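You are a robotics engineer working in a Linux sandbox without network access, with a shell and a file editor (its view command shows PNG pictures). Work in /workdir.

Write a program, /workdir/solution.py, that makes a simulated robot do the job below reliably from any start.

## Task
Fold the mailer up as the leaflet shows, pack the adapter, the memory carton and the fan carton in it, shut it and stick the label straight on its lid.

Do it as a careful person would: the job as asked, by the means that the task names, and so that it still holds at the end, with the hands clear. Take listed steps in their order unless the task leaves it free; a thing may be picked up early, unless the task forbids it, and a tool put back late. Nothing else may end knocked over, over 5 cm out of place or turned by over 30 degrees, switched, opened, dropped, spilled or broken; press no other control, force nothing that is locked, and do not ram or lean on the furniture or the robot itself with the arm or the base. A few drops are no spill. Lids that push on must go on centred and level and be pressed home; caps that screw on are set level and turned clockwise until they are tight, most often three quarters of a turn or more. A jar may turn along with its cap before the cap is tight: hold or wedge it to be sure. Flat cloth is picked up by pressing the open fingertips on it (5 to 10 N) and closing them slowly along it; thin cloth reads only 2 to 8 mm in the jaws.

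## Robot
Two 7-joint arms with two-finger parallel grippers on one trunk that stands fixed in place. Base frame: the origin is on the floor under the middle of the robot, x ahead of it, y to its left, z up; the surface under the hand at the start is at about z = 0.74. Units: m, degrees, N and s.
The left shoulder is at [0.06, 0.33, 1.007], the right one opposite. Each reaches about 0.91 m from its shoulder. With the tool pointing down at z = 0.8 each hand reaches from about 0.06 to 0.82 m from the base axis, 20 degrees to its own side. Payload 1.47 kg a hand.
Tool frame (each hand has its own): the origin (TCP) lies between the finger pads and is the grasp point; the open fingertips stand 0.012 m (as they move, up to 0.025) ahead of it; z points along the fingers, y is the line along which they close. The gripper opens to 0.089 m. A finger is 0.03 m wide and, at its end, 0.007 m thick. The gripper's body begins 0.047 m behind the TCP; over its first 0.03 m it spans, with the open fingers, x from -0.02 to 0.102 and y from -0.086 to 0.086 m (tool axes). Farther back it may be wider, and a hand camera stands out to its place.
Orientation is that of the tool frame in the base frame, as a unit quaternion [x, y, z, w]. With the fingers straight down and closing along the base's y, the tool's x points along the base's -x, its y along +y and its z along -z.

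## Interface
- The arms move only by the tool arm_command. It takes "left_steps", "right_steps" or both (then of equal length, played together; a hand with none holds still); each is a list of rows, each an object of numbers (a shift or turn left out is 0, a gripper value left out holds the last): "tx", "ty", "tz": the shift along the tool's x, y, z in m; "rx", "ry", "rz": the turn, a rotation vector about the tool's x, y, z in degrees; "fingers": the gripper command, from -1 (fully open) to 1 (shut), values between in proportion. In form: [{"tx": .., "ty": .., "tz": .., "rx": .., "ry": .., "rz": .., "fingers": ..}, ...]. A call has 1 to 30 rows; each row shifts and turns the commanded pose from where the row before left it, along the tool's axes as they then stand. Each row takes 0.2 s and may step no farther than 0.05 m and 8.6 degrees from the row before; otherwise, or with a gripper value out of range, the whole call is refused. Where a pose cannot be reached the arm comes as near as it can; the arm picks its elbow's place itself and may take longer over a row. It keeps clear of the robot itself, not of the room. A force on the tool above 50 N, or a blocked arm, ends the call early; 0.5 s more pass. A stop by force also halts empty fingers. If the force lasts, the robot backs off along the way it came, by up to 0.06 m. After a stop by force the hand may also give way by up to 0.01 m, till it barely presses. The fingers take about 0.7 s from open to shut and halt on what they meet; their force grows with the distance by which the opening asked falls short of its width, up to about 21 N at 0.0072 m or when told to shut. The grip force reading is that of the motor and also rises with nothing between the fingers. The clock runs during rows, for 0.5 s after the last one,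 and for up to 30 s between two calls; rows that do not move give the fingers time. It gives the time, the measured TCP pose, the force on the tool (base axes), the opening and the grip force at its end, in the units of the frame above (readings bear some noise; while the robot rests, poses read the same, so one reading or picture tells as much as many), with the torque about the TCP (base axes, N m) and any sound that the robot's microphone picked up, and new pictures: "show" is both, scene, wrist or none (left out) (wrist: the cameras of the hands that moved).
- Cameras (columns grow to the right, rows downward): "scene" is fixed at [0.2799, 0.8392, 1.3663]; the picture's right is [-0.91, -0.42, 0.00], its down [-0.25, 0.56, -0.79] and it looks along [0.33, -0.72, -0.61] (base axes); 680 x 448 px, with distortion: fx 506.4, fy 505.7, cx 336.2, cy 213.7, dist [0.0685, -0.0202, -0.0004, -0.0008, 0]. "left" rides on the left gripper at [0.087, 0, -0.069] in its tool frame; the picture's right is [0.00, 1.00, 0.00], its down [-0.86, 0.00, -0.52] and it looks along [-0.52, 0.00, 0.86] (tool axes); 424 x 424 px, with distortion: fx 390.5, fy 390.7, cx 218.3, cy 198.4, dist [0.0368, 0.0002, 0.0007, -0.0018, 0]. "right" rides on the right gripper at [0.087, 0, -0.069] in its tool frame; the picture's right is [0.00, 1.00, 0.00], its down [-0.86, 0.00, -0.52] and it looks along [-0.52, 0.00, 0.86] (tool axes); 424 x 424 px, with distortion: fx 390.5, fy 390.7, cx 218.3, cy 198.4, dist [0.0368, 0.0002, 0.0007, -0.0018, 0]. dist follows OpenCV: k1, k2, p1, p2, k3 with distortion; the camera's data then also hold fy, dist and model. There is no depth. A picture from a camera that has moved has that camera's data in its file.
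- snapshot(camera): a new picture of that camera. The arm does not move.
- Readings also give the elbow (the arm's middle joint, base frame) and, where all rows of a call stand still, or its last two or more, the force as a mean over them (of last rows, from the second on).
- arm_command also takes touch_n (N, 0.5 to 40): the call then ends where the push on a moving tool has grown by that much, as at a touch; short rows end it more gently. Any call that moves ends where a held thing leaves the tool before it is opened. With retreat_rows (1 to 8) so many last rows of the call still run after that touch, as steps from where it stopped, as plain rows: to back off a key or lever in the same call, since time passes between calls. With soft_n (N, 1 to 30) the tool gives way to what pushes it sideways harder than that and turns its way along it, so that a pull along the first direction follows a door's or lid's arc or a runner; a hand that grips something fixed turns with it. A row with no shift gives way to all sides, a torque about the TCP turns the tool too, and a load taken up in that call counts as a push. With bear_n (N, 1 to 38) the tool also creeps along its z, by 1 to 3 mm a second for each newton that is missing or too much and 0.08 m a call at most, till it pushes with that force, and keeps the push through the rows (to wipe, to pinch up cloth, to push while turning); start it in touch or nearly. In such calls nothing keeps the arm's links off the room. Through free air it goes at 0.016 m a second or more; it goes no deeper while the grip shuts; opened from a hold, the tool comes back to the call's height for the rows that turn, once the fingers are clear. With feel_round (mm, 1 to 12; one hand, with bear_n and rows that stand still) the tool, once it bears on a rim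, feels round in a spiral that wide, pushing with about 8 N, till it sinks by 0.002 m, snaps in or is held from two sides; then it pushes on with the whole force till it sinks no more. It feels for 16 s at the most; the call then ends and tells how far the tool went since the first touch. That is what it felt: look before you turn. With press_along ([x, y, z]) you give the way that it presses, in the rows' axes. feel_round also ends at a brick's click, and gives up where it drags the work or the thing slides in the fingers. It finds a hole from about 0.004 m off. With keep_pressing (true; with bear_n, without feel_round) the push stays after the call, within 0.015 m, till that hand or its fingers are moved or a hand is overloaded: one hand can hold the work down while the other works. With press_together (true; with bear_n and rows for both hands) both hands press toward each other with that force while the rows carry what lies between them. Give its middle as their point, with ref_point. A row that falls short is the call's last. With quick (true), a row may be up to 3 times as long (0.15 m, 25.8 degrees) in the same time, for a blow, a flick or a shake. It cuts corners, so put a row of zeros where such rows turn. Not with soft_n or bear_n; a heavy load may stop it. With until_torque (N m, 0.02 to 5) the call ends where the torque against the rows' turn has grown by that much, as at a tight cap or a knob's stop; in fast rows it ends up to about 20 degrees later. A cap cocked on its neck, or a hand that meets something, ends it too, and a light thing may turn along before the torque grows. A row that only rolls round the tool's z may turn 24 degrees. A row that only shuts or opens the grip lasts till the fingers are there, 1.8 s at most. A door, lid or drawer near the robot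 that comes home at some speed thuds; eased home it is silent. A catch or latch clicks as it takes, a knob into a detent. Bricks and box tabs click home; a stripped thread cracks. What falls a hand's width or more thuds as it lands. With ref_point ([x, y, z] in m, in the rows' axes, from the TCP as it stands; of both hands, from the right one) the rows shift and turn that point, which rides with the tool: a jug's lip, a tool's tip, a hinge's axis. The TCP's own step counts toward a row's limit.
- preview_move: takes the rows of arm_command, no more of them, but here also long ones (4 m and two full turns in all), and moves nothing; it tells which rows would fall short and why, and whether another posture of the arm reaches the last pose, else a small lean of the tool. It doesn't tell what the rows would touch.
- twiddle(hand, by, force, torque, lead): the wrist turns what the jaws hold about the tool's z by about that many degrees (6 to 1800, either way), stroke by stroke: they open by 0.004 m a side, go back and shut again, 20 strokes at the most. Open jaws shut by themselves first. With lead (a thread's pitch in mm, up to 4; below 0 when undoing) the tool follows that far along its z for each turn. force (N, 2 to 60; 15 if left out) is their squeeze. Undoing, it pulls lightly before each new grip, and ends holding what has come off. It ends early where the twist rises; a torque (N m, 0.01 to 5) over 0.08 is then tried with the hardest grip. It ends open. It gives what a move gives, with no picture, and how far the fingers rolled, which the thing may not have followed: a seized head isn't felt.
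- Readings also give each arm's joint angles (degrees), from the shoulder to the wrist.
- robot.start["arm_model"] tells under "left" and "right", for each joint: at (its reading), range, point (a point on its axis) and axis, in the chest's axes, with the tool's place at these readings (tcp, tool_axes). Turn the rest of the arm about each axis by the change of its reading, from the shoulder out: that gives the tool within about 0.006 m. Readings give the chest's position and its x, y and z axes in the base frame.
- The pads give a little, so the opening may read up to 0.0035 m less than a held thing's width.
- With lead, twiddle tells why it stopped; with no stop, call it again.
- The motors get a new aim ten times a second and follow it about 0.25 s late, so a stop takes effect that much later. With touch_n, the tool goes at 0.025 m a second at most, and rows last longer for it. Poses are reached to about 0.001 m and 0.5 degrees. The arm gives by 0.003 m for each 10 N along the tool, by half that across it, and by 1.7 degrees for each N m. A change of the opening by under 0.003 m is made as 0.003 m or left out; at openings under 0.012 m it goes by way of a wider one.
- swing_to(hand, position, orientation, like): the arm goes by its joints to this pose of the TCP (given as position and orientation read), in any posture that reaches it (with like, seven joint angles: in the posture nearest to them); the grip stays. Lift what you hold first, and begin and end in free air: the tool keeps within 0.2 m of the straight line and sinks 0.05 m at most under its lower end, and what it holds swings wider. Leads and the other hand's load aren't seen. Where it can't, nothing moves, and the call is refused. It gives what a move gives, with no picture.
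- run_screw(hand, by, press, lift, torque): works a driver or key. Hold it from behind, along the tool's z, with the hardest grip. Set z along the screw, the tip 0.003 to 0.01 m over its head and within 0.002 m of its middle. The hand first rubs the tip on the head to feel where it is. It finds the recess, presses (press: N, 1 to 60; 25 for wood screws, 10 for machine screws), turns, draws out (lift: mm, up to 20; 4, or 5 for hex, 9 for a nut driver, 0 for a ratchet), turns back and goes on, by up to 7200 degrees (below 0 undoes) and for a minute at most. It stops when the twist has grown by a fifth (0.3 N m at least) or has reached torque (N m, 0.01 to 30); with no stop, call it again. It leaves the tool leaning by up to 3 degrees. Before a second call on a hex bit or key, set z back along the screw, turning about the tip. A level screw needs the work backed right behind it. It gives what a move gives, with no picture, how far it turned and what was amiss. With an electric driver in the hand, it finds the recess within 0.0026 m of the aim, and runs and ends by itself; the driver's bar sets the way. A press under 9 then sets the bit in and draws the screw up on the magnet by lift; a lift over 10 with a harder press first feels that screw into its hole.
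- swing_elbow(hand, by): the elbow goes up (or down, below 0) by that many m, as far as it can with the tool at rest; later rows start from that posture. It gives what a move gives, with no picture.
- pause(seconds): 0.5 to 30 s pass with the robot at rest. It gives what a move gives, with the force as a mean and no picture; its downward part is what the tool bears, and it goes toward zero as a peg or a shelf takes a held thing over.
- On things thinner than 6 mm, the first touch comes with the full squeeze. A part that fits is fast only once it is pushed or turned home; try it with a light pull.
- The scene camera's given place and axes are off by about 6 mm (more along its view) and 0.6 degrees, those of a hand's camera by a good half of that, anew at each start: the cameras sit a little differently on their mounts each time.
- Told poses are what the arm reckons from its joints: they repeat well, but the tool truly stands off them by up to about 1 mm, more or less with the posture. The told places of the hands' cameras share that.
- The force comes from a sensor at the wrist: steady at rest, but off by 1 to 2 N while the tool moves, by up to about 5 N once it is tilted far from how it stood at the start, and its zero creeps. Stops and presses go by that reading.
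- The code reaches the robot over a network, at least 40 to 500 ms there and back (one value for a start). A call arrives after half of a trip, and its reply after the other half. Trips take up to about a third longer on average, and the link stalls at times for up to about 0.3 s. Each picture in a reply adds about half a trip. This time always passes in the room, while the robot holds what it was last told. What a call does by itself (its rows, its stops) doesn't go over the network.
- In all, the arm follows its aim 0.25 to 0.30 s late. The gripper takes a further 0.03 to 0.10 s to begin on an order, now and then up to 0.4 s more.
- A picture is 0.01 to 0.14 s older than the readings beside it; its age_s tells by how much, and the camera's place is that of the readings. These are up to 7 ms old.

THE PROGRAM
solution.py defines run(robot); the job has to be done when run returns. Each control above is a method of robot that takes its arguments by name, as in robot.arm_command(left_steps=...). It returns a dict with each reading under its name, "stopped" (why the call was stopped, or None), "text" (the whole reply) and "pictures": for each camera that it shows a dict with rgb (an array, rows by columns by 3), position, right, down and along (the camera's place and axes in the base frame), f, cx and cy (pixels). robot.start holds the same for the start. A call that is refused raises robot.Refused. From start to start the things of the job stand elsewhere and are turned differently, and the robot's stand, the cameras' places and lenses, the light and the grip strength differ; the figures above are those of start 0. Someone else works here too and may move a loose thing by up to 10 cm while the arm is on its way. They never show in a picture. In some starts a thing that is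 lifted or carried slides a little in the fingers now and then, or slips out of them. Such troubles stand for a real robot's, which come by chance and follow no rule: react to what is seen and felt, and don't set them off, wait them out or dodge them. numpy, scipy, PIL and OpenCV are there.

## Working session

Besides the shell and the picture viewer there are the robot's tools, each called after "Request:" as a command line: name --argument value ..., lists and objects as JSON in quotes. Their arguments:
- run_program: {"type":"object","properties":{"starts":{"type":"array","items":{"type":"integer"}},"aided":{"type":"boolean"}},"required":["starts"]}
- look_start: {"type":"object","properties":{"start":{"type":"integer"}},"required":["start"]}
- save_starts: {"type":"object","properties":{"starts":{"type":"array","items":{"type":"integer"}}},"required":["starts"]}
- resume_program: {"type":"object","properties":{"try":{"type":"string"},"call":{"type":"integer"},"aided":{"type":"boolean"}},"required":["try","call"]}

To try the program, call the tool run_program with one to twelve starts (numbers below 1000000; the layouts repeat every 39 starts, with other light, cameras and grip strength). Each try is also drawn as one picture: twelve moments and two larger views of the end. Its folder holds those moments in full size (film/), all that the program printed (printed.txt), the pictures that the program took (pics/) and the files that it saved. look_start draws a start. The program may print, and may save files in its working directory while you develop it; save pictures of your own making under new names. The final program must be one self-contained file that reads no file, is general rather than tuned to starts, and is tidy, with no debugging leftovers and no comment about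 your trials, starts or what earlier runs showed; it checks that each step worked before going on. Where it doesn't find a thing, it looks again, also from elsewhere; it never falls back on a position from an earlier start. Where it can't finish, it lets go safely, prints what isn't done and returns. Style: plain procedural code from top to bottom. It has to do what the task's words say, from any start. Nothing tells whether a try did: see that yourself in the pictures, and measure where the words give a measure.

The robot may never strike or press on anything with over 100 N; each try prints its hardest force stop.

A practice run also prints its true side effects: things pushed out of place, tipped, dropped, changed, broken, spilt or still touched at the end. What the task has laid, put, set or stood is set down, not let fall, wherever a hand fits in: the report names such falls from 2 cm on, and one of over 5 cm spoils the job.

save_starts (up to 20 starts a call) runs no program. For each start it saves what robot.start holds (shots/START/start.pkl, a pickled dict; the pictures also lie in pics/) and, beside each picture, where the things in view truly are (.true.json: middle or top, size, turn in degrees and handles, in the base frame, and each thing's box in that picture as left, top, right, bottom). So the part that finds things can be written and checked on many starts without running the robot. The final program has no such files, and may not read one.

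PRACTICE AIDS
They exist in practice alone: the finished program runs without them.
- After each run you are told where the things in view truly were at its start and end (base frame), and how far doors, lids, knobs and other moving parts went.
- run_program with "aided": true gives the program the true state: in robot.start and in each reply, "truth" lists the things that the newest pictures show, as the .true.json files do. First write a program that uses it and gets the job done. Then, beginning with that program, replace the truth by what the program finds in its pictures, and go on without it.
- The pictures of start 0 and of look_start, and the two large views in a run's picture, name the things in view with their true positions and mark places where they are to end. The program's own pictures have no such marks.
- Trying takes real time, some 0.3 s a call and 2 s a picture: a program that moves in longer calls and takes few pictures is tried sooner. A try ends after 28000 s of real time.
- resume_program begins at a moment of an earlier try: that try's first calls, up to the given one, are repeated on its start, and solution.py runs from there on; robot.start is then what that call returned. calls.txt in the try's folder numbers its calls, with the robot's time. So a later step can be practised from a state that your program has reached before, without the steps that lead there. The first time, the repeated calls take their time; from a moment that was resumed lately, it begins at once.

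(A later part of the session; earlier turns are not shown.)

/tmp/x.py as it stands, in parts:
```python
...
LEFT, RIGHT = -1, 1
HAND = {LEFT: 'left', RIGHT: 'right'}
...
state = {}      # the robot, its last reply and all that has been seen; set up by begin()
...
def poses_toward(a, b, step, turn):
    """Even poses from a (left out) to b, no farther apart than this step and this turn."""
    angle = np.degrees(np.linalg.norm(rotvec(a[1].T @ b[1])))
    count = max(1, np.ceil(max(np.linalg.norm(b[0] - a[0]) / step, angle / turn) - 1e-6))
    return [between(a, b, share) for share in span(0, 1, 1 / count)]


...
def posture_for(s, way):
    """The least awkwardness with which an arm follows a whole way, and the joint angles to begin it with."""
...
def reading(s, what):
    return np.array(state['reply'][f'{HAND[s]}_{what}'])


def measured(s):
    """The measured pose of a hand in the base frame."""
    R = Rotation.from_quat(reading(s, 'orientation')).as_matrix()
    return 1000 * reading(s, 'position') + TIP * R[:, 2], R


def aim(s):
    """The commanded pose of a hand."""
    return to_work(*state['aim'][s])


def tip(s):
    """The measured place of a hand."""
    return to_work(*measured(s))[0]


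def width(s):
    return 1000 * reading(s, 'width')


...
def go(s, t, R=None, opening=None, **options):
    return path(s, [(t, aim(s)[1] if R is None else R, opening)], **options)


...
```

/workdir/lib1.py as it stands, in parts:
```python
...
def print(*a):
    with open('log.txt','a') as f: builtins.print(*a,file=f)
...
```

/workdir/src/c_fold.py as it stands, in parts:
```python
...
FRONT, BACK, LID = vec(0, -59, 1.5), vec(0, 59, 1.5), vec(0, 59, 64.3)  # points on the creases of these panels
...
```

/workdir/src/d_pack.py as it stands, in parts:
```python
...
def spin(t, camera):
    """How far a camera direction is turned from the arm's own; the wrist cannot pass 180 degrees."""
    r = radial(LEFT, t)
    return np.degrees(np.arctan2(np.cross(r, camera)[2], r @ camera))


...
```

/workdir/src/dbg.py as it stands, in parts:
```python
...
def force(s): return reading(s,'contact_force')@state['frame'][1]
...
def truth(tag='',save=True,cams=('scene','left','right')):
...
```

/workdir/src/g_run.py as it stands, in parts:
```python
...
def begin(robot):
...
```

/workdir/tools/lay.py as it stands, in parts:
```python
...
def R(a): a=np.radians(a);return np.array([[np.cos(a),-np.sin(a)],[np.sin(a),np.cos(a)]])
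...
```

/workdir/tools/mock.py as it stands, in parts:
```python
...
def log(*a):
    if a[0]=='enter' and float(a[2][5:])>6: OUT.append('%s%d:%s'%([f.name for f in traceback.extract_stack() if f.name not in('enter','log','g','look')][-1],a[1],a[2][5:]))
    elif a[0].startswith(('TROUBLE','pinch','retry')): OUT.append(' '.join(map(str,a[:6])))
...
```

View /tmp/a.png

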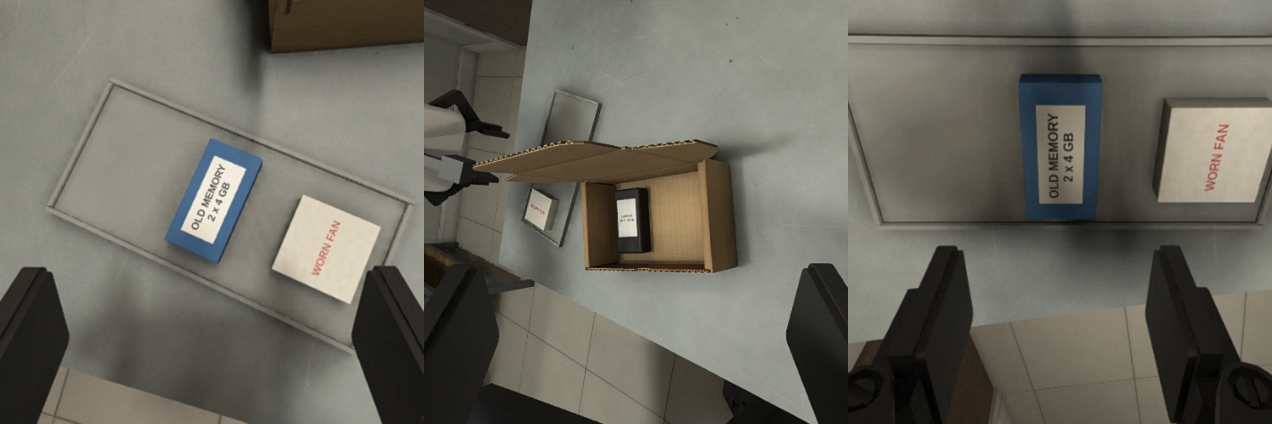

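```bash
cd /workdir && cat > r3.py <<'E'

def run(robot):
    begin(robot); state['aim']={s:measured(s) for s in HAND}; DBG['v']=1
    log(robot.start['text'][:420]); log(tip(LEFT), force(LEFT), width(LEFT))
    go(LEFT, aim(LEFT)[0]-28*Z, touch_n=8)
    log(state['reply']['text'][:700])
    truth('a')
    for _ in range(4):
        go(LEFT, aim(LEFT)[0]-2*Z); log(reading(LEFT,'torque')*10)
    truth('b')
E
./mk r3.py
```

```text
(no output)
```

Request:
resume_program --try "115_start223" --call 467

```text
start 223: the program ran to its end; ended at 739 s after 11 calls; force stops 0; side effects: none; picture: runs/116_start223/film.png
truly, at the start (base frame, m): mailer middle [0.434, -0.17, 0.741], turned -115.0 degrees; adapter middle [0.666, 0.116, 0.758], turned -115.0 degrees; mailer inside top [0.437, -0.172, 0.743], turned -115.0 degrees; memory carton middle [0.597, 0.148, 0.754], turned -115.0 degrees; fan carton middle [0.524, 0.182, 0.755], turned -115.0 degrees; label middle [0.432, -0.432, 0.815], turned -139.0 degrees; grey work tray middle [0.592, 0.15, 0.744], turned -115.0 degrees; mailer left inner wall middle [0.516, 0.006, 0.741], turned to 0.0 degrees (shut 90.0, open 0.0); mailer left wall top middle [0.502, -0.025, 0.741], turned to 0.0 degrees (shut 90.0, open 0.0); mailer right outer wall middle [0.381, -0.283, 0.741], turned to -0.0 degrees (shut 90.0, open 0.0); mailer right wall top middle [0.366, -0.315, 0.741], turned to 0.0 degrees (shut 90.0, open 0.0); mailer right front ear middle [0.304, -0.237, 0.741], turned to -0.0 degrees (shut 90.0, open 0.0); mailer right back ear middle [0.465, -0.313, 0.741], turned to 0.0 degrees (shut 90.0, open 0.0); mailer right inner wall middle [0.351, -0.346, 0.741], turned to 0.0 degrees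 (shut 90.0, open 0.0); mailer front wall middle [0.352, -0.132, 0.741], turned to 0.0 degrees (shut 90.0, open 0.0); mailer back wall middle [0.516, -0.209, 0.741], turned to -0.0 degrees (shut 90.0, open 0.0)
truly, at the end (base frame, m): mailer middle [0.496, -0.062, 0.741], turned -89.0 degrees; adapter middle [0.496, -0.013, 0.755], turned -179.0 degrees; mailer inside top [0.5, -0.062, 0.743], turned -89.0 degrees; memory carton middle [0.597, 0.148, 0.754], turned -115.0 degrees; fan carton middle [0.524, 0.182, 0.755], turned -115.0 degrees; label middle [0.432, -0.432, 0.815], turned -139.0 degrees; grey work tray middle [0.592, 0.15, 0.744], turned -115.0 degrees; mailer left lid wing middle [0.552, 0.045, 0.863], turned to -1.2 degrees (shut 90.0, open 0.0); mailer left back ear middle [0.526, 0.029, 0.771], turned to 89.5 degrees (shut 90.0, open 0.0); mailer left wall top middle [0.494, 0.028, 0.805], turned to 85.0 degrees (shut 90.0, open 0.0); mailer left outer wall middle [0.494, 0.032, 0.773], turned to 89.6 degrees (shut 90.0, open 0.0); mailer left inner wall middle [0.494, 0.024, 0.774], turned to 94.3 degrees (shut 90.0, open 0.0); mailer left front ear middle [0.461, 0.027, 0.772], turned to 89.5 degrees (shut 90.0, open 0.0); mailer back wall middle [0.554, -0.061, 0.773], turned to 90.5 degrees (shut 90.0, open 0.0); mailer lid middle [0.554, -0.061, 0.862], turned to -0.5 degrees (shut 90.0, open 0.0); mailer tuck flap middle [0.554, -0.061, 0.947], turned to 0.9 degrees (shut 90.0, open 0.0)
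truly, parts that move: mailer left inner wall turns from 90 (shut) to 0 (open) degrees: 0 at the start, 0 to 109.9 on the way, 94.3 at the end; mailer left wall top turns from 90 (shut) to 0 (open) degrees: 0 at the start, -0.1 to 99.6 on the way, 85 at the end; mailer right outer wall turns from 90 (shut) to 0 (open) degrees: -0 at the start, -0.2 to 90.4 on the way, 89.6 at the end; mailer right wall top turns from 90 (shut) to 0 (open) degrees: 0 at the start, 0 to 99.5 on the way, 88.9 at the end; mailer right front ear turns from 90 (shut) to 0 (open) degrees: -0 at the start, -1.5 to 155.7 on the way, 89.5 at the end; mailer right back ear turns from 90 (shut) to 0 (open) degrees: 0 at the start, -68.7 to 157.8 on the way, 89.5 at the end; mailer right inner wall turns from 90 (shut) to 0 (open) degrees: 0 at the start, 0 to 109.4 on the way, 90.4 at the end; mailer front wall turns from 90 (shut) to 0 (open) degrees: 0 at the start, 0 to 124.9 on the way, 89.9 at the end
```

```bash
cd /workdir && cat runs/116*/log.txt | cut -c1-300; cp runs/116*/s01_a.png /tmp/a.png; cp final_115.py solution.py
```

```text
clock: 733.8
left_position: [0.6053, 0.1484, 0.8221]
left_orientation: [-0.539, 0.842, -0.026, -0.02]
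left_contact_force: [2.3, 4.4, 23.9]
left_torque: [-2.23, 1.3, -0.08]
left_width: 0.0576
left_grasp_force: 0.1
left_joint angles: [21.0, 29.1, -4.2, 102.6, 7.8, 47.8, -102.7]
left_elbow: [0.2369, 0.2659, 1.2371]
right_position: [0.4585, -0.2858, 1.0869]
right_orientation: [0.904, -0.116, 0.279, -0.302]
right_contact_
[605.2 146.8  58. ] [ 2.3  4.4 23.9] 57.6
   STOP c1 stopped in row 1 (left hand): the force on the tool changed by as much as was asked; the commanded pose now lies on the row's line, as far along as the tool got
 c1 l [609. 150.  54.] F [ 1.  1. -0.] w57.6 
clock: 735.1
left_position: [0.6094, 0.1522, 0.8184]
left_orientation: [-0.541, 0.84, -0.038, -0.03]
left_contact_force: [0.9, 0.9, -0.2]
left_torque: [-0.06, 0.12, -0.02]
left_width: 0.0576
left_grasp_force: 0.1
left_joint angles: [18.8, 29.8, -2.9, 102.3, 9.3, 47.3, -104.4]
left_elbow: [0.242, 0.2711, 1.235]
right_position: [0.4589, -0.2857, 1.0868]
right_orientation: [0.904, -0.116, 0.279, -0.302]
right_contact_force: [-0.3, 0.5, 0.3]
right_torque: [-0.05, 0.02, -0.07]
right_width: 0.0888
right_grasp_force: 0.1
right_joint angles: [-9.9, -40.1, 1.6, 147.6, 50.6, 47.9, -20.8]
right_elbow: [-0.086, -0.3031, 1.2651]
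left joints allow a turn about the tool's z of: [110.0, -310.0]
chest positi
  # 1 a 
 c5 l [608. 148.  52.] e [-1. -2. -0.] F [ 0. -0. -0.] w57.6 
[ 0.6  1.  -0.2]
 c6 l [608. 147.  50.] e [-1. -2. -0.] F [ 0. -0. -0.] w57.6 
[ 0.3  0.9 -0.2]
 c7 l [608. 147.  48.] e [-1. -2. -1.] F [ 0. -0. -0.] w57.6 
[ 0.1  1.2 -0.2]
 c8 l [608. 148.  46.] e [-1. -2. -1.] F [ 0. -0. -0.] w57.6 
[ 0.5  0.8 -0.2]
  # 2 b 
```

View /tmp/a.png

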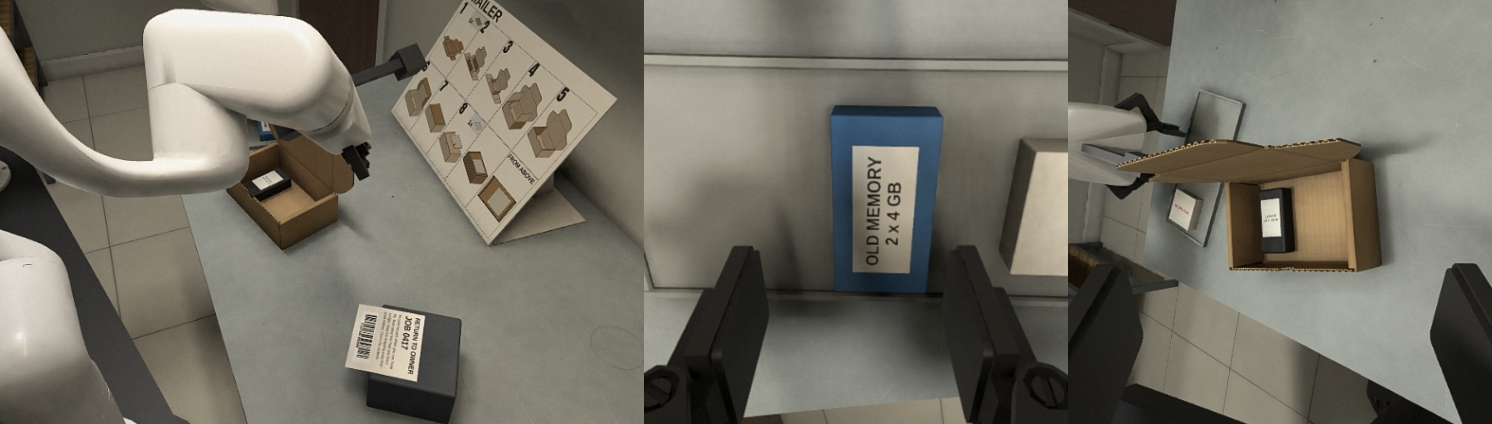

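```bash
cd /workdir && ./ed <<'E'
@d_
def grip_place(name
=>
def gap_to_lid(way):
    """How near the hand's camera and its bracket come to the upright lid and its wings along a way."""
    poses = way[:1] + [pose for a, b in zip(way, way[1:]) for pose in poses_toward(a, b, 15, 8)]
    x, y, _ = np.array([t + out * R[:, 0] for t, R in poses for out in (30, 55, 80, 105)]).T
    return np.hypot(np.maximum(0, abs(x) - 137), y - LID[1]).min()


def grip_place(name
@d_
        toward_the_lid = ways ... + 50 * toward_the_lid
=>
        log('option', name, t.round(), round(spin(t, ways[0][0][1][:, 0])), 'gap %.0f %.0f' % (gap_to_lid(ways[0]), gap_to_lid(ways[1])), 'cost %.1f' % posture_for(LEFT, sum(ways, []))[0])  #D
        way = sum(ways, [])
        return posture_for(LEFT, way)[0] + max(0, (40 - gap_to_lid(way)) / 8) ** 2
E
./mk r1.py; sed -n 1,140p tools/mock.py | cut -c1-220
```

```text
import sys,glob,pickle,os;sys.path.insert(0,'tools')
from lay import things as true_things
EDGES={0:(353,7),1:(359,-9),2:(389,-10),3:(428,-6),4:(302,11),5:(383,0),6:(362,10),7:(470,0),8:(419,11),9:(410,1),10:(398,-5),11:(395,-1),12:(404,14),16:(473,-11),17:(437,30),28:(326,-16)}
import re,json;EDGES={**{int(k):tuple(v) for k,v in json.load(open('tools/edges.json')).items()},**EDGES}
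for f in glob.glob('runs/*/log.txt'):
    m=re.search(r'edge (\d+) (-?\d+)',open(f).read())
    if m: EDGES[int(re.search(r'start(\d+)',f)[1])%39]=int(m[1]),int(m[2])
exec(open(os.environ.get('SOL','solution.py')).read())
CALLS=[]
PIC=pickle.load(open('runs/076_start7/m01.pkl','rb'))['pics'][0];PIC['rgb']=cv2.imdecode(PIC['rgb'],1)
NEAR={};Q={};WID={};LIM=float(os.environ.get('LIM',17.5))
def edge_points(parts): return np.vstack([a+(b-a)*k for P in parts for a in P for b in P for k in(0,.25,.5)])
def hand_shape(opening):
    gap, end = opening / 2, -shortening(opening)
    parts = [at_heights(rectangle(-28, 28, -62, 62), -72, -200), at_heights(rectangle(-55, 105, -25, 25), -92, -146)]
    for side in (1, -1):
        parts.append(at_heights(rectangle(-17, 17, side * gap, side * (gap + 14)), end + 1, end - 41))
        parts.append(np.vstack([parts[-1][4:], at_heights(rectangle(-20, 20, side * gap, side * (gap + 50)), end - 61)]))
    return parts
HP={w:np.unique(edge_points(hand_shape(w)).round(),axis=0) for w in range(0,100,10)}
def boxes():
    l=tp('label');yield 'feeder',l,vec(0,41,-37.5),vec(59,55,37.5)
    if not inside('lay_label'): yield 'feeder',l,vec(0,0,0),vec(51,46,1)
    for n in ITEMS:
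        if np.linalg.norm(WHERE[n][0]-tp(n)[0])<1 and not inside('bring','rake'): yield 'item',tp(n),vec(0,0,-15),vec(*ITEMS[n][:2],30)/2
    m=tp('memory carton')
    if not inside('bring','rake'): yield 'tray',(m[0]*[1,1,0]+744.5*Z,m[1]),0,vec(56,120,4.5)
def who(): return ([f.name for f in traceback.extract_stack() if f.name not in('go','path','f','g','arm_command','near','who','check','swing_to','enter','withdraw','park','swing','moved','carry','pin','look','press')])[-
CLOUD={}
def near(tag,P,r=0):
    if '-c' in sys.argv and tag!='card': W=(P-state['frame'][0])@state['frame'][1];CLOUD.setdefault((who(),r),[]).append(W[W[:,2]-r<85])
    for n,pose,c,h in boxes():
        e=abs((P-pose[0])@pose[1]-c)-h;d=(np.linalg.norm(np.maximum(e,0),axis=1)+np.minimum(e.max(1),0)-r).min()
        if d<(12 if tag!='card' else 4) and not(n=='feeder' and d>1 and inside('peel_label')): k=who()+':'+tag+'/'+n;NEAR[k]=min(NEAR.get(k,99),d)
def arm_points(s):
    p,R,_,pl=forward(s,Q[s]);k=np.linspace(0,1,8)[:,None]
    return np.vstack([pl[3]+(pl[5]-pl[3])*k,p-R[:,2]*(120+170*k)])
def check(s,p,R,w):
    p=1000*p+TIP*R[:,2]
    if s in Q:
        q=inverse(s,p,R,Q[s]) if 'SOL' in os.environ else inverse(s,(p,R),Q[s])
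        if q is None: NEAR[who()+':ik%d'%s]=0
        else:
            Q[s]=q;sv=np.linalg.svd(forward(s,q)[2],compute_uv=False)[-1]
            if sv<16: k=who()+('.park' if inside('park') else '.wd' if inside('withdraw') else '.enter' if inside('enter') else '')+':sv%d'%s;NEAR[k]=min(NEAR.get(k,99),sv)
            if '-q' in sys.argv and sv<22: print(who(),to_work(p,R)[0].round(),to_work(p,R)[1][:,2],np.degrees(q).round(),'%.0f'%sv)
        if p[2]<950: near('arm',arm_points(s),55)
        if -s in Q:
            d=np.linalg.norm(arm_points(s)[:,None]-arm_points(-s),axis=2).min()-110
            if d<25: k=who()+':arms';NEAR[k]=min(NEAR.get(k,99),d)
            WID[s]=w;H={a:placed(forward(a,Q[a])[:2],HP[int(round(WID.get(a,.089)*100))*10]) for a in HAND}
            if np.linalg.norm(H[1].mean(0)-H[-1].mean(0))<520:
                from scipy.spatial import cKDTree
                T={a:cKDTree(H[a]) for a in HAND}
                for tag,d in (('hh',T[1].query(H[-1])[0].min()),('hRaL',T[1].query(arm_points(-1))[0].min()-55),('hLaR',T[-1].query(arm_points(1))[0].min()-55)):
                    if d<LIM: k=who()+('.park' if inside('park') else '.wd' if inside('withdraw') else '.enter' if inside('enter') else '')+':'+tag;NEAR[k]=min(NEAR.get(k,99),d)
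                    if '-h' in sys.argv and d<60 and inside(*os.environ.get('IN','crease_walls').split()): print(who(),s,to_work(p,R)[0].round(),np.degrees(Q[s]).round(),tag,'%.0f'%d)
    if p[2]<900: near('hand',placed((p,R),HP[int(round(w*100))*10]))
def moved(a,b,angles):
    P=np.vstack(folded(angles))
    for k in np.linspace(.1,1,10): near('card',placed(between(a,b,k),P))
class Mock:
    class Refused(Exception): pass
    def __init__(me):
        me.p={h:(vec(.45,-.3*s,1.05),ori(-Z,-X)) for s,h in HAND.items()};me.w={h:.089 for h in me.p};me.t=0;me.start=me.out()
    def out(me,stopped=None):
        CALLS.append((who(),me.t,np.r_[[np.r_[1000*me.p[h][0],100*me.p[h][1].ravel(),1000*me.w[h]] for h in me.p]]))
        o=dict(stopped=stopped,text='',clock=me.t,heard=None)
        for h,(p,R) in me.p.items(): o.update({h+'_position':p.tolist(),h+'_orientation':Rotation.from_matrix(R).as_quat(),h+'_contact_force':[0,0,0],h+'_torque':[0,0,0],h+'_width':max(me.w[h]+.004*inside('bring'),.008 i
        return o
    def arm_command(me,**k):
        for h in me.p:
            for r in k.get(h+'_steps',[]):
                p,R=me.p[h];d=vec(*[r.get(a,0) for a in('tx','ty','tz')]);w=vec(*[r.get(a,0) for a in('rx','ry','rz')])
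                if np.linalg.norm(d)>.05 or np.linalg.norm(w)>8.6: raise me.Refused('row')
                me.p[h]=p+R@d,R@cv2.Rodrigues(np.radians(w))[0];me.t+=.2
                if 'fingers' in r: me.w[h]=(1-r['fingers'])*.04445
                check(1 if h=='right' else -1,*me.p[h],me.w[h])
        me.t+=.7;o=me.out('changed by as much as was asked' if 'touch_n' in k and not inside('bring','rake','fold_ears') else None)
        if o['stopped']: o['heard']='click, click'
        return o
    def pause(me,seconds): me.t+=seconds;return me.out()
    def swing_to(me,hand,position,orientation,like=None): me.t+=3;me.p[hand]=vec(*position),Rotation.from_quat(orientation).as_matrix();s=1 if hand=='right' else -1;Q[s]=np.radians(like);check(s,*me.p[hand],me.w[hand]);r
    def snapshot(me,camera): return {**me.out(),'pictures':{camera:dict(PIC)}}
REAL='-v' in sys.argv
def stub(name,f):
    old=globals()[name]
    def g(*a,**k):
        if REAL: old(*a,**k)
        return f(*a,**k)
    globals()[name]=g
def tp(n): t=TT[n];return pose_at(1000*t['centre'][0],1000*t['centre'][1],t['yaw'],740 if n=='mailer' else 1000*t['foot_top_z'][1])
def inside(*n): return any(f.name in n for f in traceback.extract_stack())
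stub('search_mailer',lambda *a:tp('mailer'));stub('fit_mailer',lambda pics,angles,pose,free=(),**k:(pose,{**{n:0 for n in free},**angles},1))
stub('fit_creases',lambda pics,angles,pose,free:(pose,{**{n:0 for n in free},**angles},1))
stub('find_edge',lambda p:((placed(pose_at(0,0,EDGES[L][1]-90),EDGES[L][0]*Y),rot(Z,EDGES[L][1]-90)),9))
stub('search_thing',lambda n,pic,near,reach:(1,WHERE.get(n,(near,state['frame'][1]))))
stub('fit_thing',lambda n,pics,pose:(1 if not inside('look_inside') or np.linalg.norm(to_work(*pose)[0])<90 else 0,pose))
def wrap(name,after):
    old=globals()[name]
    def g(*a): o=old(*a);after(*a);return o
    globals()[name]=g
wrap('rake',lambda n,pose:(OUT.append('rake'),WHERE.update({n:shifted(pose,-(distance_out(pose)-690)*unit((pose[0]-[60,330,0])*[1,1,0]))})))
wrap('bring',lambda n,pose,x:WHERE.update({n:to_base(vec(x,0,20),rot(Z,90))}));wrap('slide_left',lambda n,a,x:WHERE.update({n:to_base(vec(x,0,20),rot(Z,90))}))
def wrap2(name):
    old=globals()[name]
    def g(*a): f=state['frame'];o=old(*a);moved(f,state['frame'],{**state['angles'],**({'front':66,'back':36} if inside('crease_walls') else {})});return o
    globals()[name]=g
wrap2('carry');wrap2('drag_blank')
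def log(*a):
    if a[0]=='enter' and float(a[2][5:])>6: OUT.append('%s%d:%s'%([f.name for f in traceback.extract_stack() if f.name not in('enter','log','g','look')][-1],a[1],a[2][5:]))
    elif a[0].startswith(('TROUBLE','pinch','retry')): OUT.append(' '.join(map(str,a[:6])))
def mark(n):
    if n in('survey','crease_walls','fold_side') and '-s' in sys.argv: OUT.append('%s(%.0f,%.0f,%.0f)'%(n[0].upper(),*state['frame'][0][:2],yaw_of(state['frame'][1])))
def report(*a):pass
report_thing=trace=report;TRIES=1
ALL=pickle.load(open('tools/all.pkl','rb'))
def remix(L):
    g=np.random.default_rng(L)
    def bench(k,n): (e,a),T=ALL[k];p=1000*np.r_[T[n]['centre'][:2],0]@rot(Z,a);m=1000*np.r_[T['mailer']['centre'][:2],0]@rot(Z,a);return vec(p[0]-e,p[1]-m[1]*(n!='mailer'),T[n]['yaw']-a)
    while 1:
        A,B,C,D=g.integers(39,size=4);e,a=ALL[A][0]+g.normal(size=2)*(12,3);EDGES[L]=e,a;T={}
        def put(n,b,off=0): p=(rot(Z,a)@vec(b[0]+e,b[1],0)+rot(Z,a+b[2])@Y*off)/1000;T[n]={**ALL[0][1][n],'centre':[*p[:2],0],'yaw':b[2]+a};return pose_at(*1000*p[:2],b[2]+a)
        m=bench(B,'mailer');m[1]=bench(A,'mailer')[1];m+=g.normal(size=3)*(6,20,4);M=put('mailer',m)
        t=bench(C,'memory carton')+[0,m[1],0]+g.normal(size=3)*(10,12,6);Tr=put('memory carton',t);ad=put('adapter',t,76);fa=put('fan carton',t,-81)
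        F=put('label',bench(D,'label')+[0,m[1],0]+g.normal(size=3)*(8,12,5))
        P=placed(M,np.vstack(folded({})))
        if (abs((P-Tr[0])@Tr[1]+6*Y)[:,:2]<(62,126)).all(1).any() or (abs((P-F[0])@F[1]-37*Y)[:,:2]<(66,66)).all(1).any(): continue
        if max(distance_out(ad),distance_out(fa))>850: continue
        return T
for L in [int(a) for a in sys.argv[1:] if a.isdigit()] or sorted(EDGES):
    TT=ALL[L][1] if L<39 else remix(L);OUT=[]
    WHERE={n:tp(n) for n in [*ITEMS,'label']};state.clear();NEAR.clear();Q.clear();r=Mock();t=time.time();run(r);print(L,*OUT,*([np.round(EDGES[L]),state['frame'][0],round(yaw_of(state['frame'][1])),tp('label')[0],tp('me

if '-c' in sys.argv: pickle.dump(CLOUD,open('/tmp/cloud.pkl','wb'))

if 'DUMP' in os.environ: pickle.dump(CALLS,open(os.environ['DUMP'],'wb'))
```

```bash
cd /workdir && sed -i "s/^    elif a\[0\].startswith(('TROUBLE'/    elif a[0]=='option': open('\/tmp\/opt.txt','a').write(repr((L,a[1],a[2].tolist(),*a[3:]))+'\\\\n')\n&/" tools/mock.py && rm -f /tmp/opt.txt; timeout 570 ./mockall > /tmp/mock_out.txt; grep -E 'TROUBLE|Stopped|Error' /tmp/mock_out.txt; cat > tools/opt.py <<'E'
import itertools
rows=[eval(l) for l in open('/tmp/opt.txt')];rows.sort(key=lambda r:r[0])
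n=0
for k,g in itertools.groupby(rows,lambda r:(r[0],r[1])):
    g=[(r[3],*map(float,r[4].split()[1:]),float(r[5].split()[1]),r[2][:2]) for r in g];n+=1
    b=min(g,key=lambda o:o[3]+max(0,(40-min(o[1:3]))/8)**2)
    if min(b[1:3])<45 or b[3]>4 : print(k,b[4],'best',b[:4],'others',[o[:4] for o in g if o is not b])
print(n)
E
python3 tools/opt.py
```

```text
(1, 'adapter') [-208.0, 226.0] best (-91, 151.0, 23.0, 2.6) others [(89, 199.0, 1.0, 2.6)]
(1, 'memory carton') [-220.0, 151.0] best (-91, 76.0, 20.0, 1.5) others [(89, 148.0, 5.0, 1.6)]
(1, 'fan carton') [-233.0, 71.0] best (-91, 4.0, 4.0, 1.1) others [(89, 127.0, 3.0, 1.2)]
(2, 'memory carton') [-119.0, 224.0] best (-163, 60.0, 60.0, 4.2) others [(17, 195.0, 11.0, 3.3)]
(2, 'fan carton') [-38.0, 228.0] best (-157, 64.0, 59.0, 5.2) others [(23, 199.0, 9.0, 4.6)]
(3, 'fan carton') [-212.0, 216.0] best (-102, 119.0, 28.0, 3.1) others [(78, 196.0, 12.0, 3.1)]
(3, 'memory carton') [-199.0, 211.0] best (-100, 114.0, 27.0, 3.0) others [(80, 186.0, 12.0, 3.0)]
(3, 'adapter') [-187.0, 209.0] best (-99, 112.0, 27.0, 3.0) others [(81, 178.0, 12.0, 3.0)]
(10, 'adapter') [-208.0, 38.0] best (-76, 22.0, 22.0, 1.0) others [(104, 103.0, 10.0, 0.9)]
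(10, 'memory carton') [-205.0, 114.0] best (-78, 54.0, 14.0, 1.3) others [(102, 113.0, 4.0, 1.5)]
(10, 'fan carton') [-204.0, 195.0] best (-79, 135.0, 18.0, 2.1) others [(101, 168.0, 5.0, 2.1)]
(11, 'memory carton') [-322.0, 223.0] best (-11, 264.0, 32.0, 2.5) others [(169, 210.0, 15.0, 3.5)]
(11, 'fan carton') [-242.0, 210.0] best (-4, 207.0, 9.0, 2.3) others [(176, 130.0, 9.0, 4.0)]
(16, 'fan carton') [-207.0, 98.0] best (97, 109.0, 4.0, 2.6) others [(-83, 20.0, 2.0, 2.4)]
(16, 'memory carton') [-192.0, 177.0] best (-83, 100.0, 23.0, 4.6) others [(97, 150.0, 1.0, 4.6)]
(16, 'adapter') [-211.0, 140.0] best (-84, 63.0, 21.0, 3.1) others [(96, 135.0, 5.0, 3.3)]
(18, 'adapter') [-345.0, 281.0] best (-92, 248.0, 62.0, 4.9) others [(88, 325.0, 26.0, 4.9)]
(24, 'adapter') [-212.0, -57.0] best (126, 160.0, 44.0, 1.4) others [(-54, 102.0, 89.0, 1.4)]
(24, 'memory carton') [-224.0, 17.0] best (-59, 27.0, 27.0, 1.7) others [(121, 125.0, 16.0, 1.8)]
(24, 'fan carton') [-236.0, 98.0] best (-64, 53.0, 17.0, 1.9) others [(116, 133.0, 4.0, 2.0)]
(26, 'memory carton') [-236.0, 100.0] best (74, 137.0, 5.0, 1.3) others [(-106, 4.0, 4.0, 1.2)]
(26, 'fan carton') [-204.0, 174.0] best (-104, 72.0, 27.0, 1.9) others [(76, 158.0, 3.0, 1.9)]
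(27, 'adapter') [-294.0, 215.0] best (-9, 239.0, 22.0, 2.3) others [(171, 185.0, 12.0, 3.4)]
(28, 'adapter') [-169.0, 182.0] best (-96, 79.0, 31.0, 2.1) others [(84, 148.0, 11.0, 2.1)]
(28, 'memory carton') [-201.0, 113.0] best (84, 113.0, 5.0, 1.6) others [(-96, 10.0, 3.0, 1.5)]
(29, 'adapter') [-206.0, 223.0] best (-99, 133.0, 24.0, 2.8) others [(81, 198.0, 4.0, 2.8)]
(29, 'memory carton') [-229.0, 151.0] best (-100, 61.0, 23.0, 1.7) others [(80, 157.0, 8.0, 1.7)]
(29, 'fan carton') [-252.0, 73.0] best (-102, 22.0, 22.0, 1.2) others [(78, 146.0, 5.0, 1.3)]
(30, 'adapter') [-296.0, 224.0] best (-144, 124.0, 63.0, 4.4) others [(36, 259.0, 18.0, 4.3)]
(31, 'adapter') [-224.0, 81.0] best (-102, 21.0, 21.0, 1.3) others [(78, 120.0, 5.0, 1.4)]
(31, 'memory carton') [-189.0, 149.0] best (-100, 43.0, 30.0, 1.9) others [(80, 131.0, 0.0, 2.0)]
(31, 'fan carton') [-152.0, 221.0] best (-99, 115.0, 31.0, 3.8) others [(81, 181.0, 11.0, 3.8)]
(32, 'fan carton') [-375.0, 166.0] best (78, 290.0, 42.0, 2.4) others [(-102, 166.0, 89.0, 2.5)]
(33, 'adapter') [-230.0, 120.0] best (-58, 94.0, 11.0, 1.3) others [(122, 130.0, 5.0, 1.3)]
(33, 'memory carton') [-261.0, 189.0] best (-61, 169.0, 19.0, 2.0) others [(119, 192.0, 11.0, 2.0)]
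(33, 'fan carton') [-294.0, 263.0] best (-65, 250.0, 35.0, 3.6) others [(115, 266.0, 13.0, 3.8)]
(36, 'adapter') [-246.0, 74.0] best (-84, 12.0, 7.0, 0.9) others [(96, 140.0, 4.0, 1.0)]
(37, 'adapter') [-251.0, 51.0] best (-90, 23.0, 23.0, 0.9) others [(90, 144.0, 11.0, 0.9)]
(38, 'adapter') [-298.0, 273.0] best (-96, 208.0, 48.0, 4.1) others [(84, 290.0, 12.0, 4.1)]
117
```

```bash
cd /workdir && cat src/d_pack.py && cat tools/opt.py && cat mockall
```

```text
# ---------------------------------------------------------------- Packing, with the left hand

FARTHEST = 735  # how far from the shoulder an item can be picked up


def distance_out(pose):
    return np.linalg.norm((pose[0] - shoulder(LEFT))[:2])


def spin(t, camera):
    """How far a camera direction is turned from the arm's own; the wrist cannot pass 180 degrees."""
    r = radial(LEFT, t)
    return np.degrees(np.arctan2(np.cross(r, camera)[2], r @ camera))


def upright(t, turn):
    """The hand pointing down at t with this spin, tipped outward only as far as the arm's length demands."""
    r = radial(LEFT, t)
    tipped = np.interp(distance_out(to_base(t, np.eye(3))), [695, FARTHEST], [0, 7])
    return t, rot(np.cross(r, Z), tipped) @ ori(-Z, rot(Z, turn) @ r)


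def corners(name, pose):
    return placed(pose, at_heights(top_outline(name), 0))


def rake(name, pose):
    """Hooks two fingertips behind an item that lies too far out and draws it toward the robot."""
    centre, axes = to_work(*pose)
    out = max(np.r_[axes.T[:2], -axes.T[:2]], key=lambda axis: axis @ radial(LEFT, centre))
    R = ori(unit(radial(LEFT, centre) + out) * sin(47) - Z * cos(47), Z)
    deeper = np.interp(distance_out(pose), [825, 845], [5, 0])
    t = centre + (abs(out @ axes) @ size(name) / 2 + 18 + deeper) * out + (3 - deeper) * Z
    pull = -(distance_out(pose) - 685) * out
    enter(LEFT, [(t - 8 * out + 25 * Z, R), (t, R), (t + pull, R)], 34, above(drawn_in(LEFT, t, 680)), step=12)
    path(LEFT, [(t + 10 * Z, R), (t, R)], touch_n=4)
    go(LEFT, aim(LEFT)[0] + pull, step=5)
    go(LEFT, aim(LEFT)[0] + 10 * out + 200 * Z)


def make_way(pose):
    """Slides the box sideways, away from an item."""
    away = -np.sign(to_work(*pose)[0][0])
    goals = [to_base(away * by * X, np.eye(3)) for by in range(20, 101, 10)]
    hold_front(RIGHT, 43)
    carry(RIGHT, goals[np.argmin(crowding(goals, ROOM_BOX))])
    let_go(RIGHT)
    locate()


def within_reach(name):
    """Finds an item; where the hand could not take it from the bench, draws it nearer or moves the box away."""
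    for _ in range(4):
        pose = find_thing(name)
        if distance_out(pose) > FARTHEST:
            rake(name, pose)
        elif (abs(to_work(*pose)[0][:2]) < (175, 135)).all() and not is_inside(pose):
            make_way(pose)
        else:
            return pose
    raise Trouble(f'the {name} is out of reach')


def bring_ways(t, camera, inside, wide):
    """Ways down to an item at t, from there to above the box, and down into it, keeping clear of its rim."""
    level, first, last = ori(-Z, -Y), spin(t, camera), spin(inside, -Y)
    last = np.clip(last + 360 * np.sign(first) * (abs(last) > 165), -140, 140)
    across = [upright(above(t, 60), first)]
    if (abs(t[:2]) >= (85, 58)).any():
        aside, front = vec(min(t[0], -250), t[1], 60), vec(-230, -20, 60)
        across += [upright(aside, (2 * first + last) / 3), upright((aside + front) / 2, (first + 2 * last) / 3),
                   upright(front, last), upright(front + [20, 0, 38], last), (vec(inside[0], -10, 98), level)]
    clear = min(inside[0], 66 - wide / 2)
    across.append((vec(clear, 0, min(86, across[-1][0][2])), level))
    into = [(place, level) for place in (vec(clear, 0, 48), above(inside, 43), inside)]
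    return [upright(t + z * Z, first) for z in (100, 28, 0)], across, into


def gap_to_lid(way):
    """How near the hand's camera and its bracket come to the upright lid and its wings along a way."""
    poses = way[:1] + [pose for a, b in zip(way, way[1:]) for pose in poses_toward(a, b, 15, 8)]
    x, y, _ = np.array([t + out * R[:, 0] for t, R in poses for out in (30, 55, 80, 105)]).T
    return np.hypot(np.maximum(0, abs(x) - 137), y - LID[1]).min()


def grip_place(name, x, y, top):
    """Where the fingertips go on an item; near the box's side walls they reach less deep."""
    _, wide, high = size(name)
    lowest = (22 - 0.55 * max(0, 66 - abs(x) - wide / 2)) * (abs(x) < 85)
    return vec(x, y, max(top - max(12, high - 16), lowest) - shortening(wide))


def bring(name, pose, set_at):
    """Picks an item up and sets it down in the box."""
    long, wide, high = size(name)
    centre, axes = to_work(*pose)
    t, inside = grip_place(name, *centre), grip_place(name, set_at, 0, FLOOR + high)

    def cost(ways):
        log('option', name, t.round(), round(spin(t, ways[0][0][1][:, 0])), 'gap %.0f %.0f' % (gap_to_lid(ways[0]), gap_to_lid(ways[1])), 'cost %.1f' % posture_for(LEFT, sum(ways, []))[0])  #D
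        way = sum(ways, [])
        return posture_for(LEFT, way)[0] + max(0, (40 - gap_to_lid(way)) / 8) ** 2

    turns = range(0, 360, 90 if long == wide and centre[2] < 22 else 180)
    down, across, into = min((bring_ways(t, rot(Z, turn) @ axes[:, 0], inside, wide) for turn in turns), key=cost)
    enter(LEFT, down + across + into, wide + 18, above(drawn_in(LEFT, t)))
    confirm(RIGHT)
    if state['face'][name] == 'top':  # seen aslant, an unprinted face has no clear border
        score, now = fit_thing(name, [picture(LEFT)], pose)
        if score < 0.93: log('pre %.2f' % score, now[0] - pose[0])  #D
        if score < MATCH or np.linalg.norm(now[0] - pose[0]) > 5:
            raise Trouble(f'the {name} has moved')
    go(LEFT, *down[1])
    if go(LEFT, *down[2], touch_n=8) or abs(grip(LEFT, wide - 4) - wide) > 2.5:
        raise Trouble(f'the fingers did not get round the {name}')
    state['lifted'][name] = pose
    path(LEFT, across, laden=True)
    path(LEFT, into, touch_n=5, laden=True)
    if tip(LEFT)[2] > inside[2] + 2: log('set', tip(-1), inside, '%.1f' % width(-1), state['reply']['left_grasp_force'])  #D
    if tip(LEFT)[2] > inside[2] + 30:
        path(LEFT, across[::-1] + [down[1]], laden=True)
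        raise Trouble(f'the {name} did not go down into the box')
    grip(LEFT, wide + 6)
    go(LEFT, above(inside, max(55, high + 20)), step=15)


def slide_left(name, start, end):
    """Pushes an item along the box's floor with the shut fingers."""
    half, (t, R) = size(name)[1] / 2, aim(LEFT)
    behind = start + half + 16
    grip(LEFT, 0)
    path(LEFT, [(vec(behind, 0, z), R) for z in (t[2], np.interp(behind, [45, 62], [9, 15]))], step=15)
    path(LEFT, [(vec(end + half + x, 0, z), R) for x, z in ((12.5, 9), (20, 12))], step=5)


def hemmed_in(name, pose):
    """Whether an item in the box lies too near a side wall, or too much turned, for the fingers to take it again."""
    return abs(corners(name, pose)[:, 0]).max() > 62 or abs(pose[1][0, 0]) > 0.4


def packing_order():
    """The adapter goes in first, unless it lies out of reach behind the others."""
    return list(reversed(ITEMS) if distance_out(state['things']['adapter']) > FARTHEST else ITEMS)


def pack(name):
    """Packs an item to the right of those that are in."""
    edge = max([-72] + [corners(*other)[:, 0].max() for other in state['packed'].items()])
    last = len(state['packed']) == len(ITEMS) - 1
    pose = within_reach(name)
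    if not (is_inside(pose) and hemmed_in(name, to_work(*pose))):
        half = size(name)[1] / 2
        set_at = min(edge + half + (0.5 if last else np.interp(edge, [-28, -15], [22, 12])), 79 - half)
        bring(name, pose, set_at)
        if not last and set_at + half < 52:
            slide_left(name, set_at, edge + half)
        t, R = aim(LEFT)
        path(LEFT, [(above(t, 80), R), (vec(0, -25, 130), R)])
        go(LEFT, *upright(vec(-120, -60, 260), np.clip(spin(np.zeros(3), -Y), -120, 120)), step=45)
        locate()
        if not look_inside(name):
            raise Trouble(f'the {name} is not in the box')
        if corners(name, to_work(*state['things'][name]))[:, 1].min() < -53:
            raise Trouble(f'the {name} lies in the way of the flap')
    state['packed'][name] = to_work(*state['things'].pop(name))
import itertools
rows=[eval(l) for l in open('/tmp/opt.txt')];rows.sort(key=lambda r:r[0])
n=0
for k,g in itertools.groupby(rows,lambda r:(r[0],r[1])):
    g=[(r[3],*map(float,r[4].split()[1:]),float(r[5].split()[1]),r[2][:2]) for r in g];n+=1
    b=min(g,key=lambda o:o[3]+max(0,(40-min(o[1:3]))/8)**2)
    if min(b[1:3])<45 or b[3]>4 : print(k,b[4],'best',b[:4],'others',[o[:4] for o in g if o is not b])
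print(n)
#!/bin/bash
cd /workdir; export OMP_NUM_THREADS=1 OPENBLAS_NUM_THREADS=1
python3 tools/mock.py "$@" $(seq 0 19) > /tmp/m1.txt 2>&1 & python3 tools/mock.py "$@" $(seq 20 38) > /tmp/m2.txt 2>&1; wait; cat /tmp/m1.txt /tmp/m2.txt | sed "s/Trouble('a place is out of reach')/REACH/;s/'//g;s/:[0-9]\{3,4\}\([],]\)/\1/g" | grep -v '^The mailer'| sed 's/hold ([-0-9, ]*) [0-6]\.. *$//' | awk 'NF>1'
```

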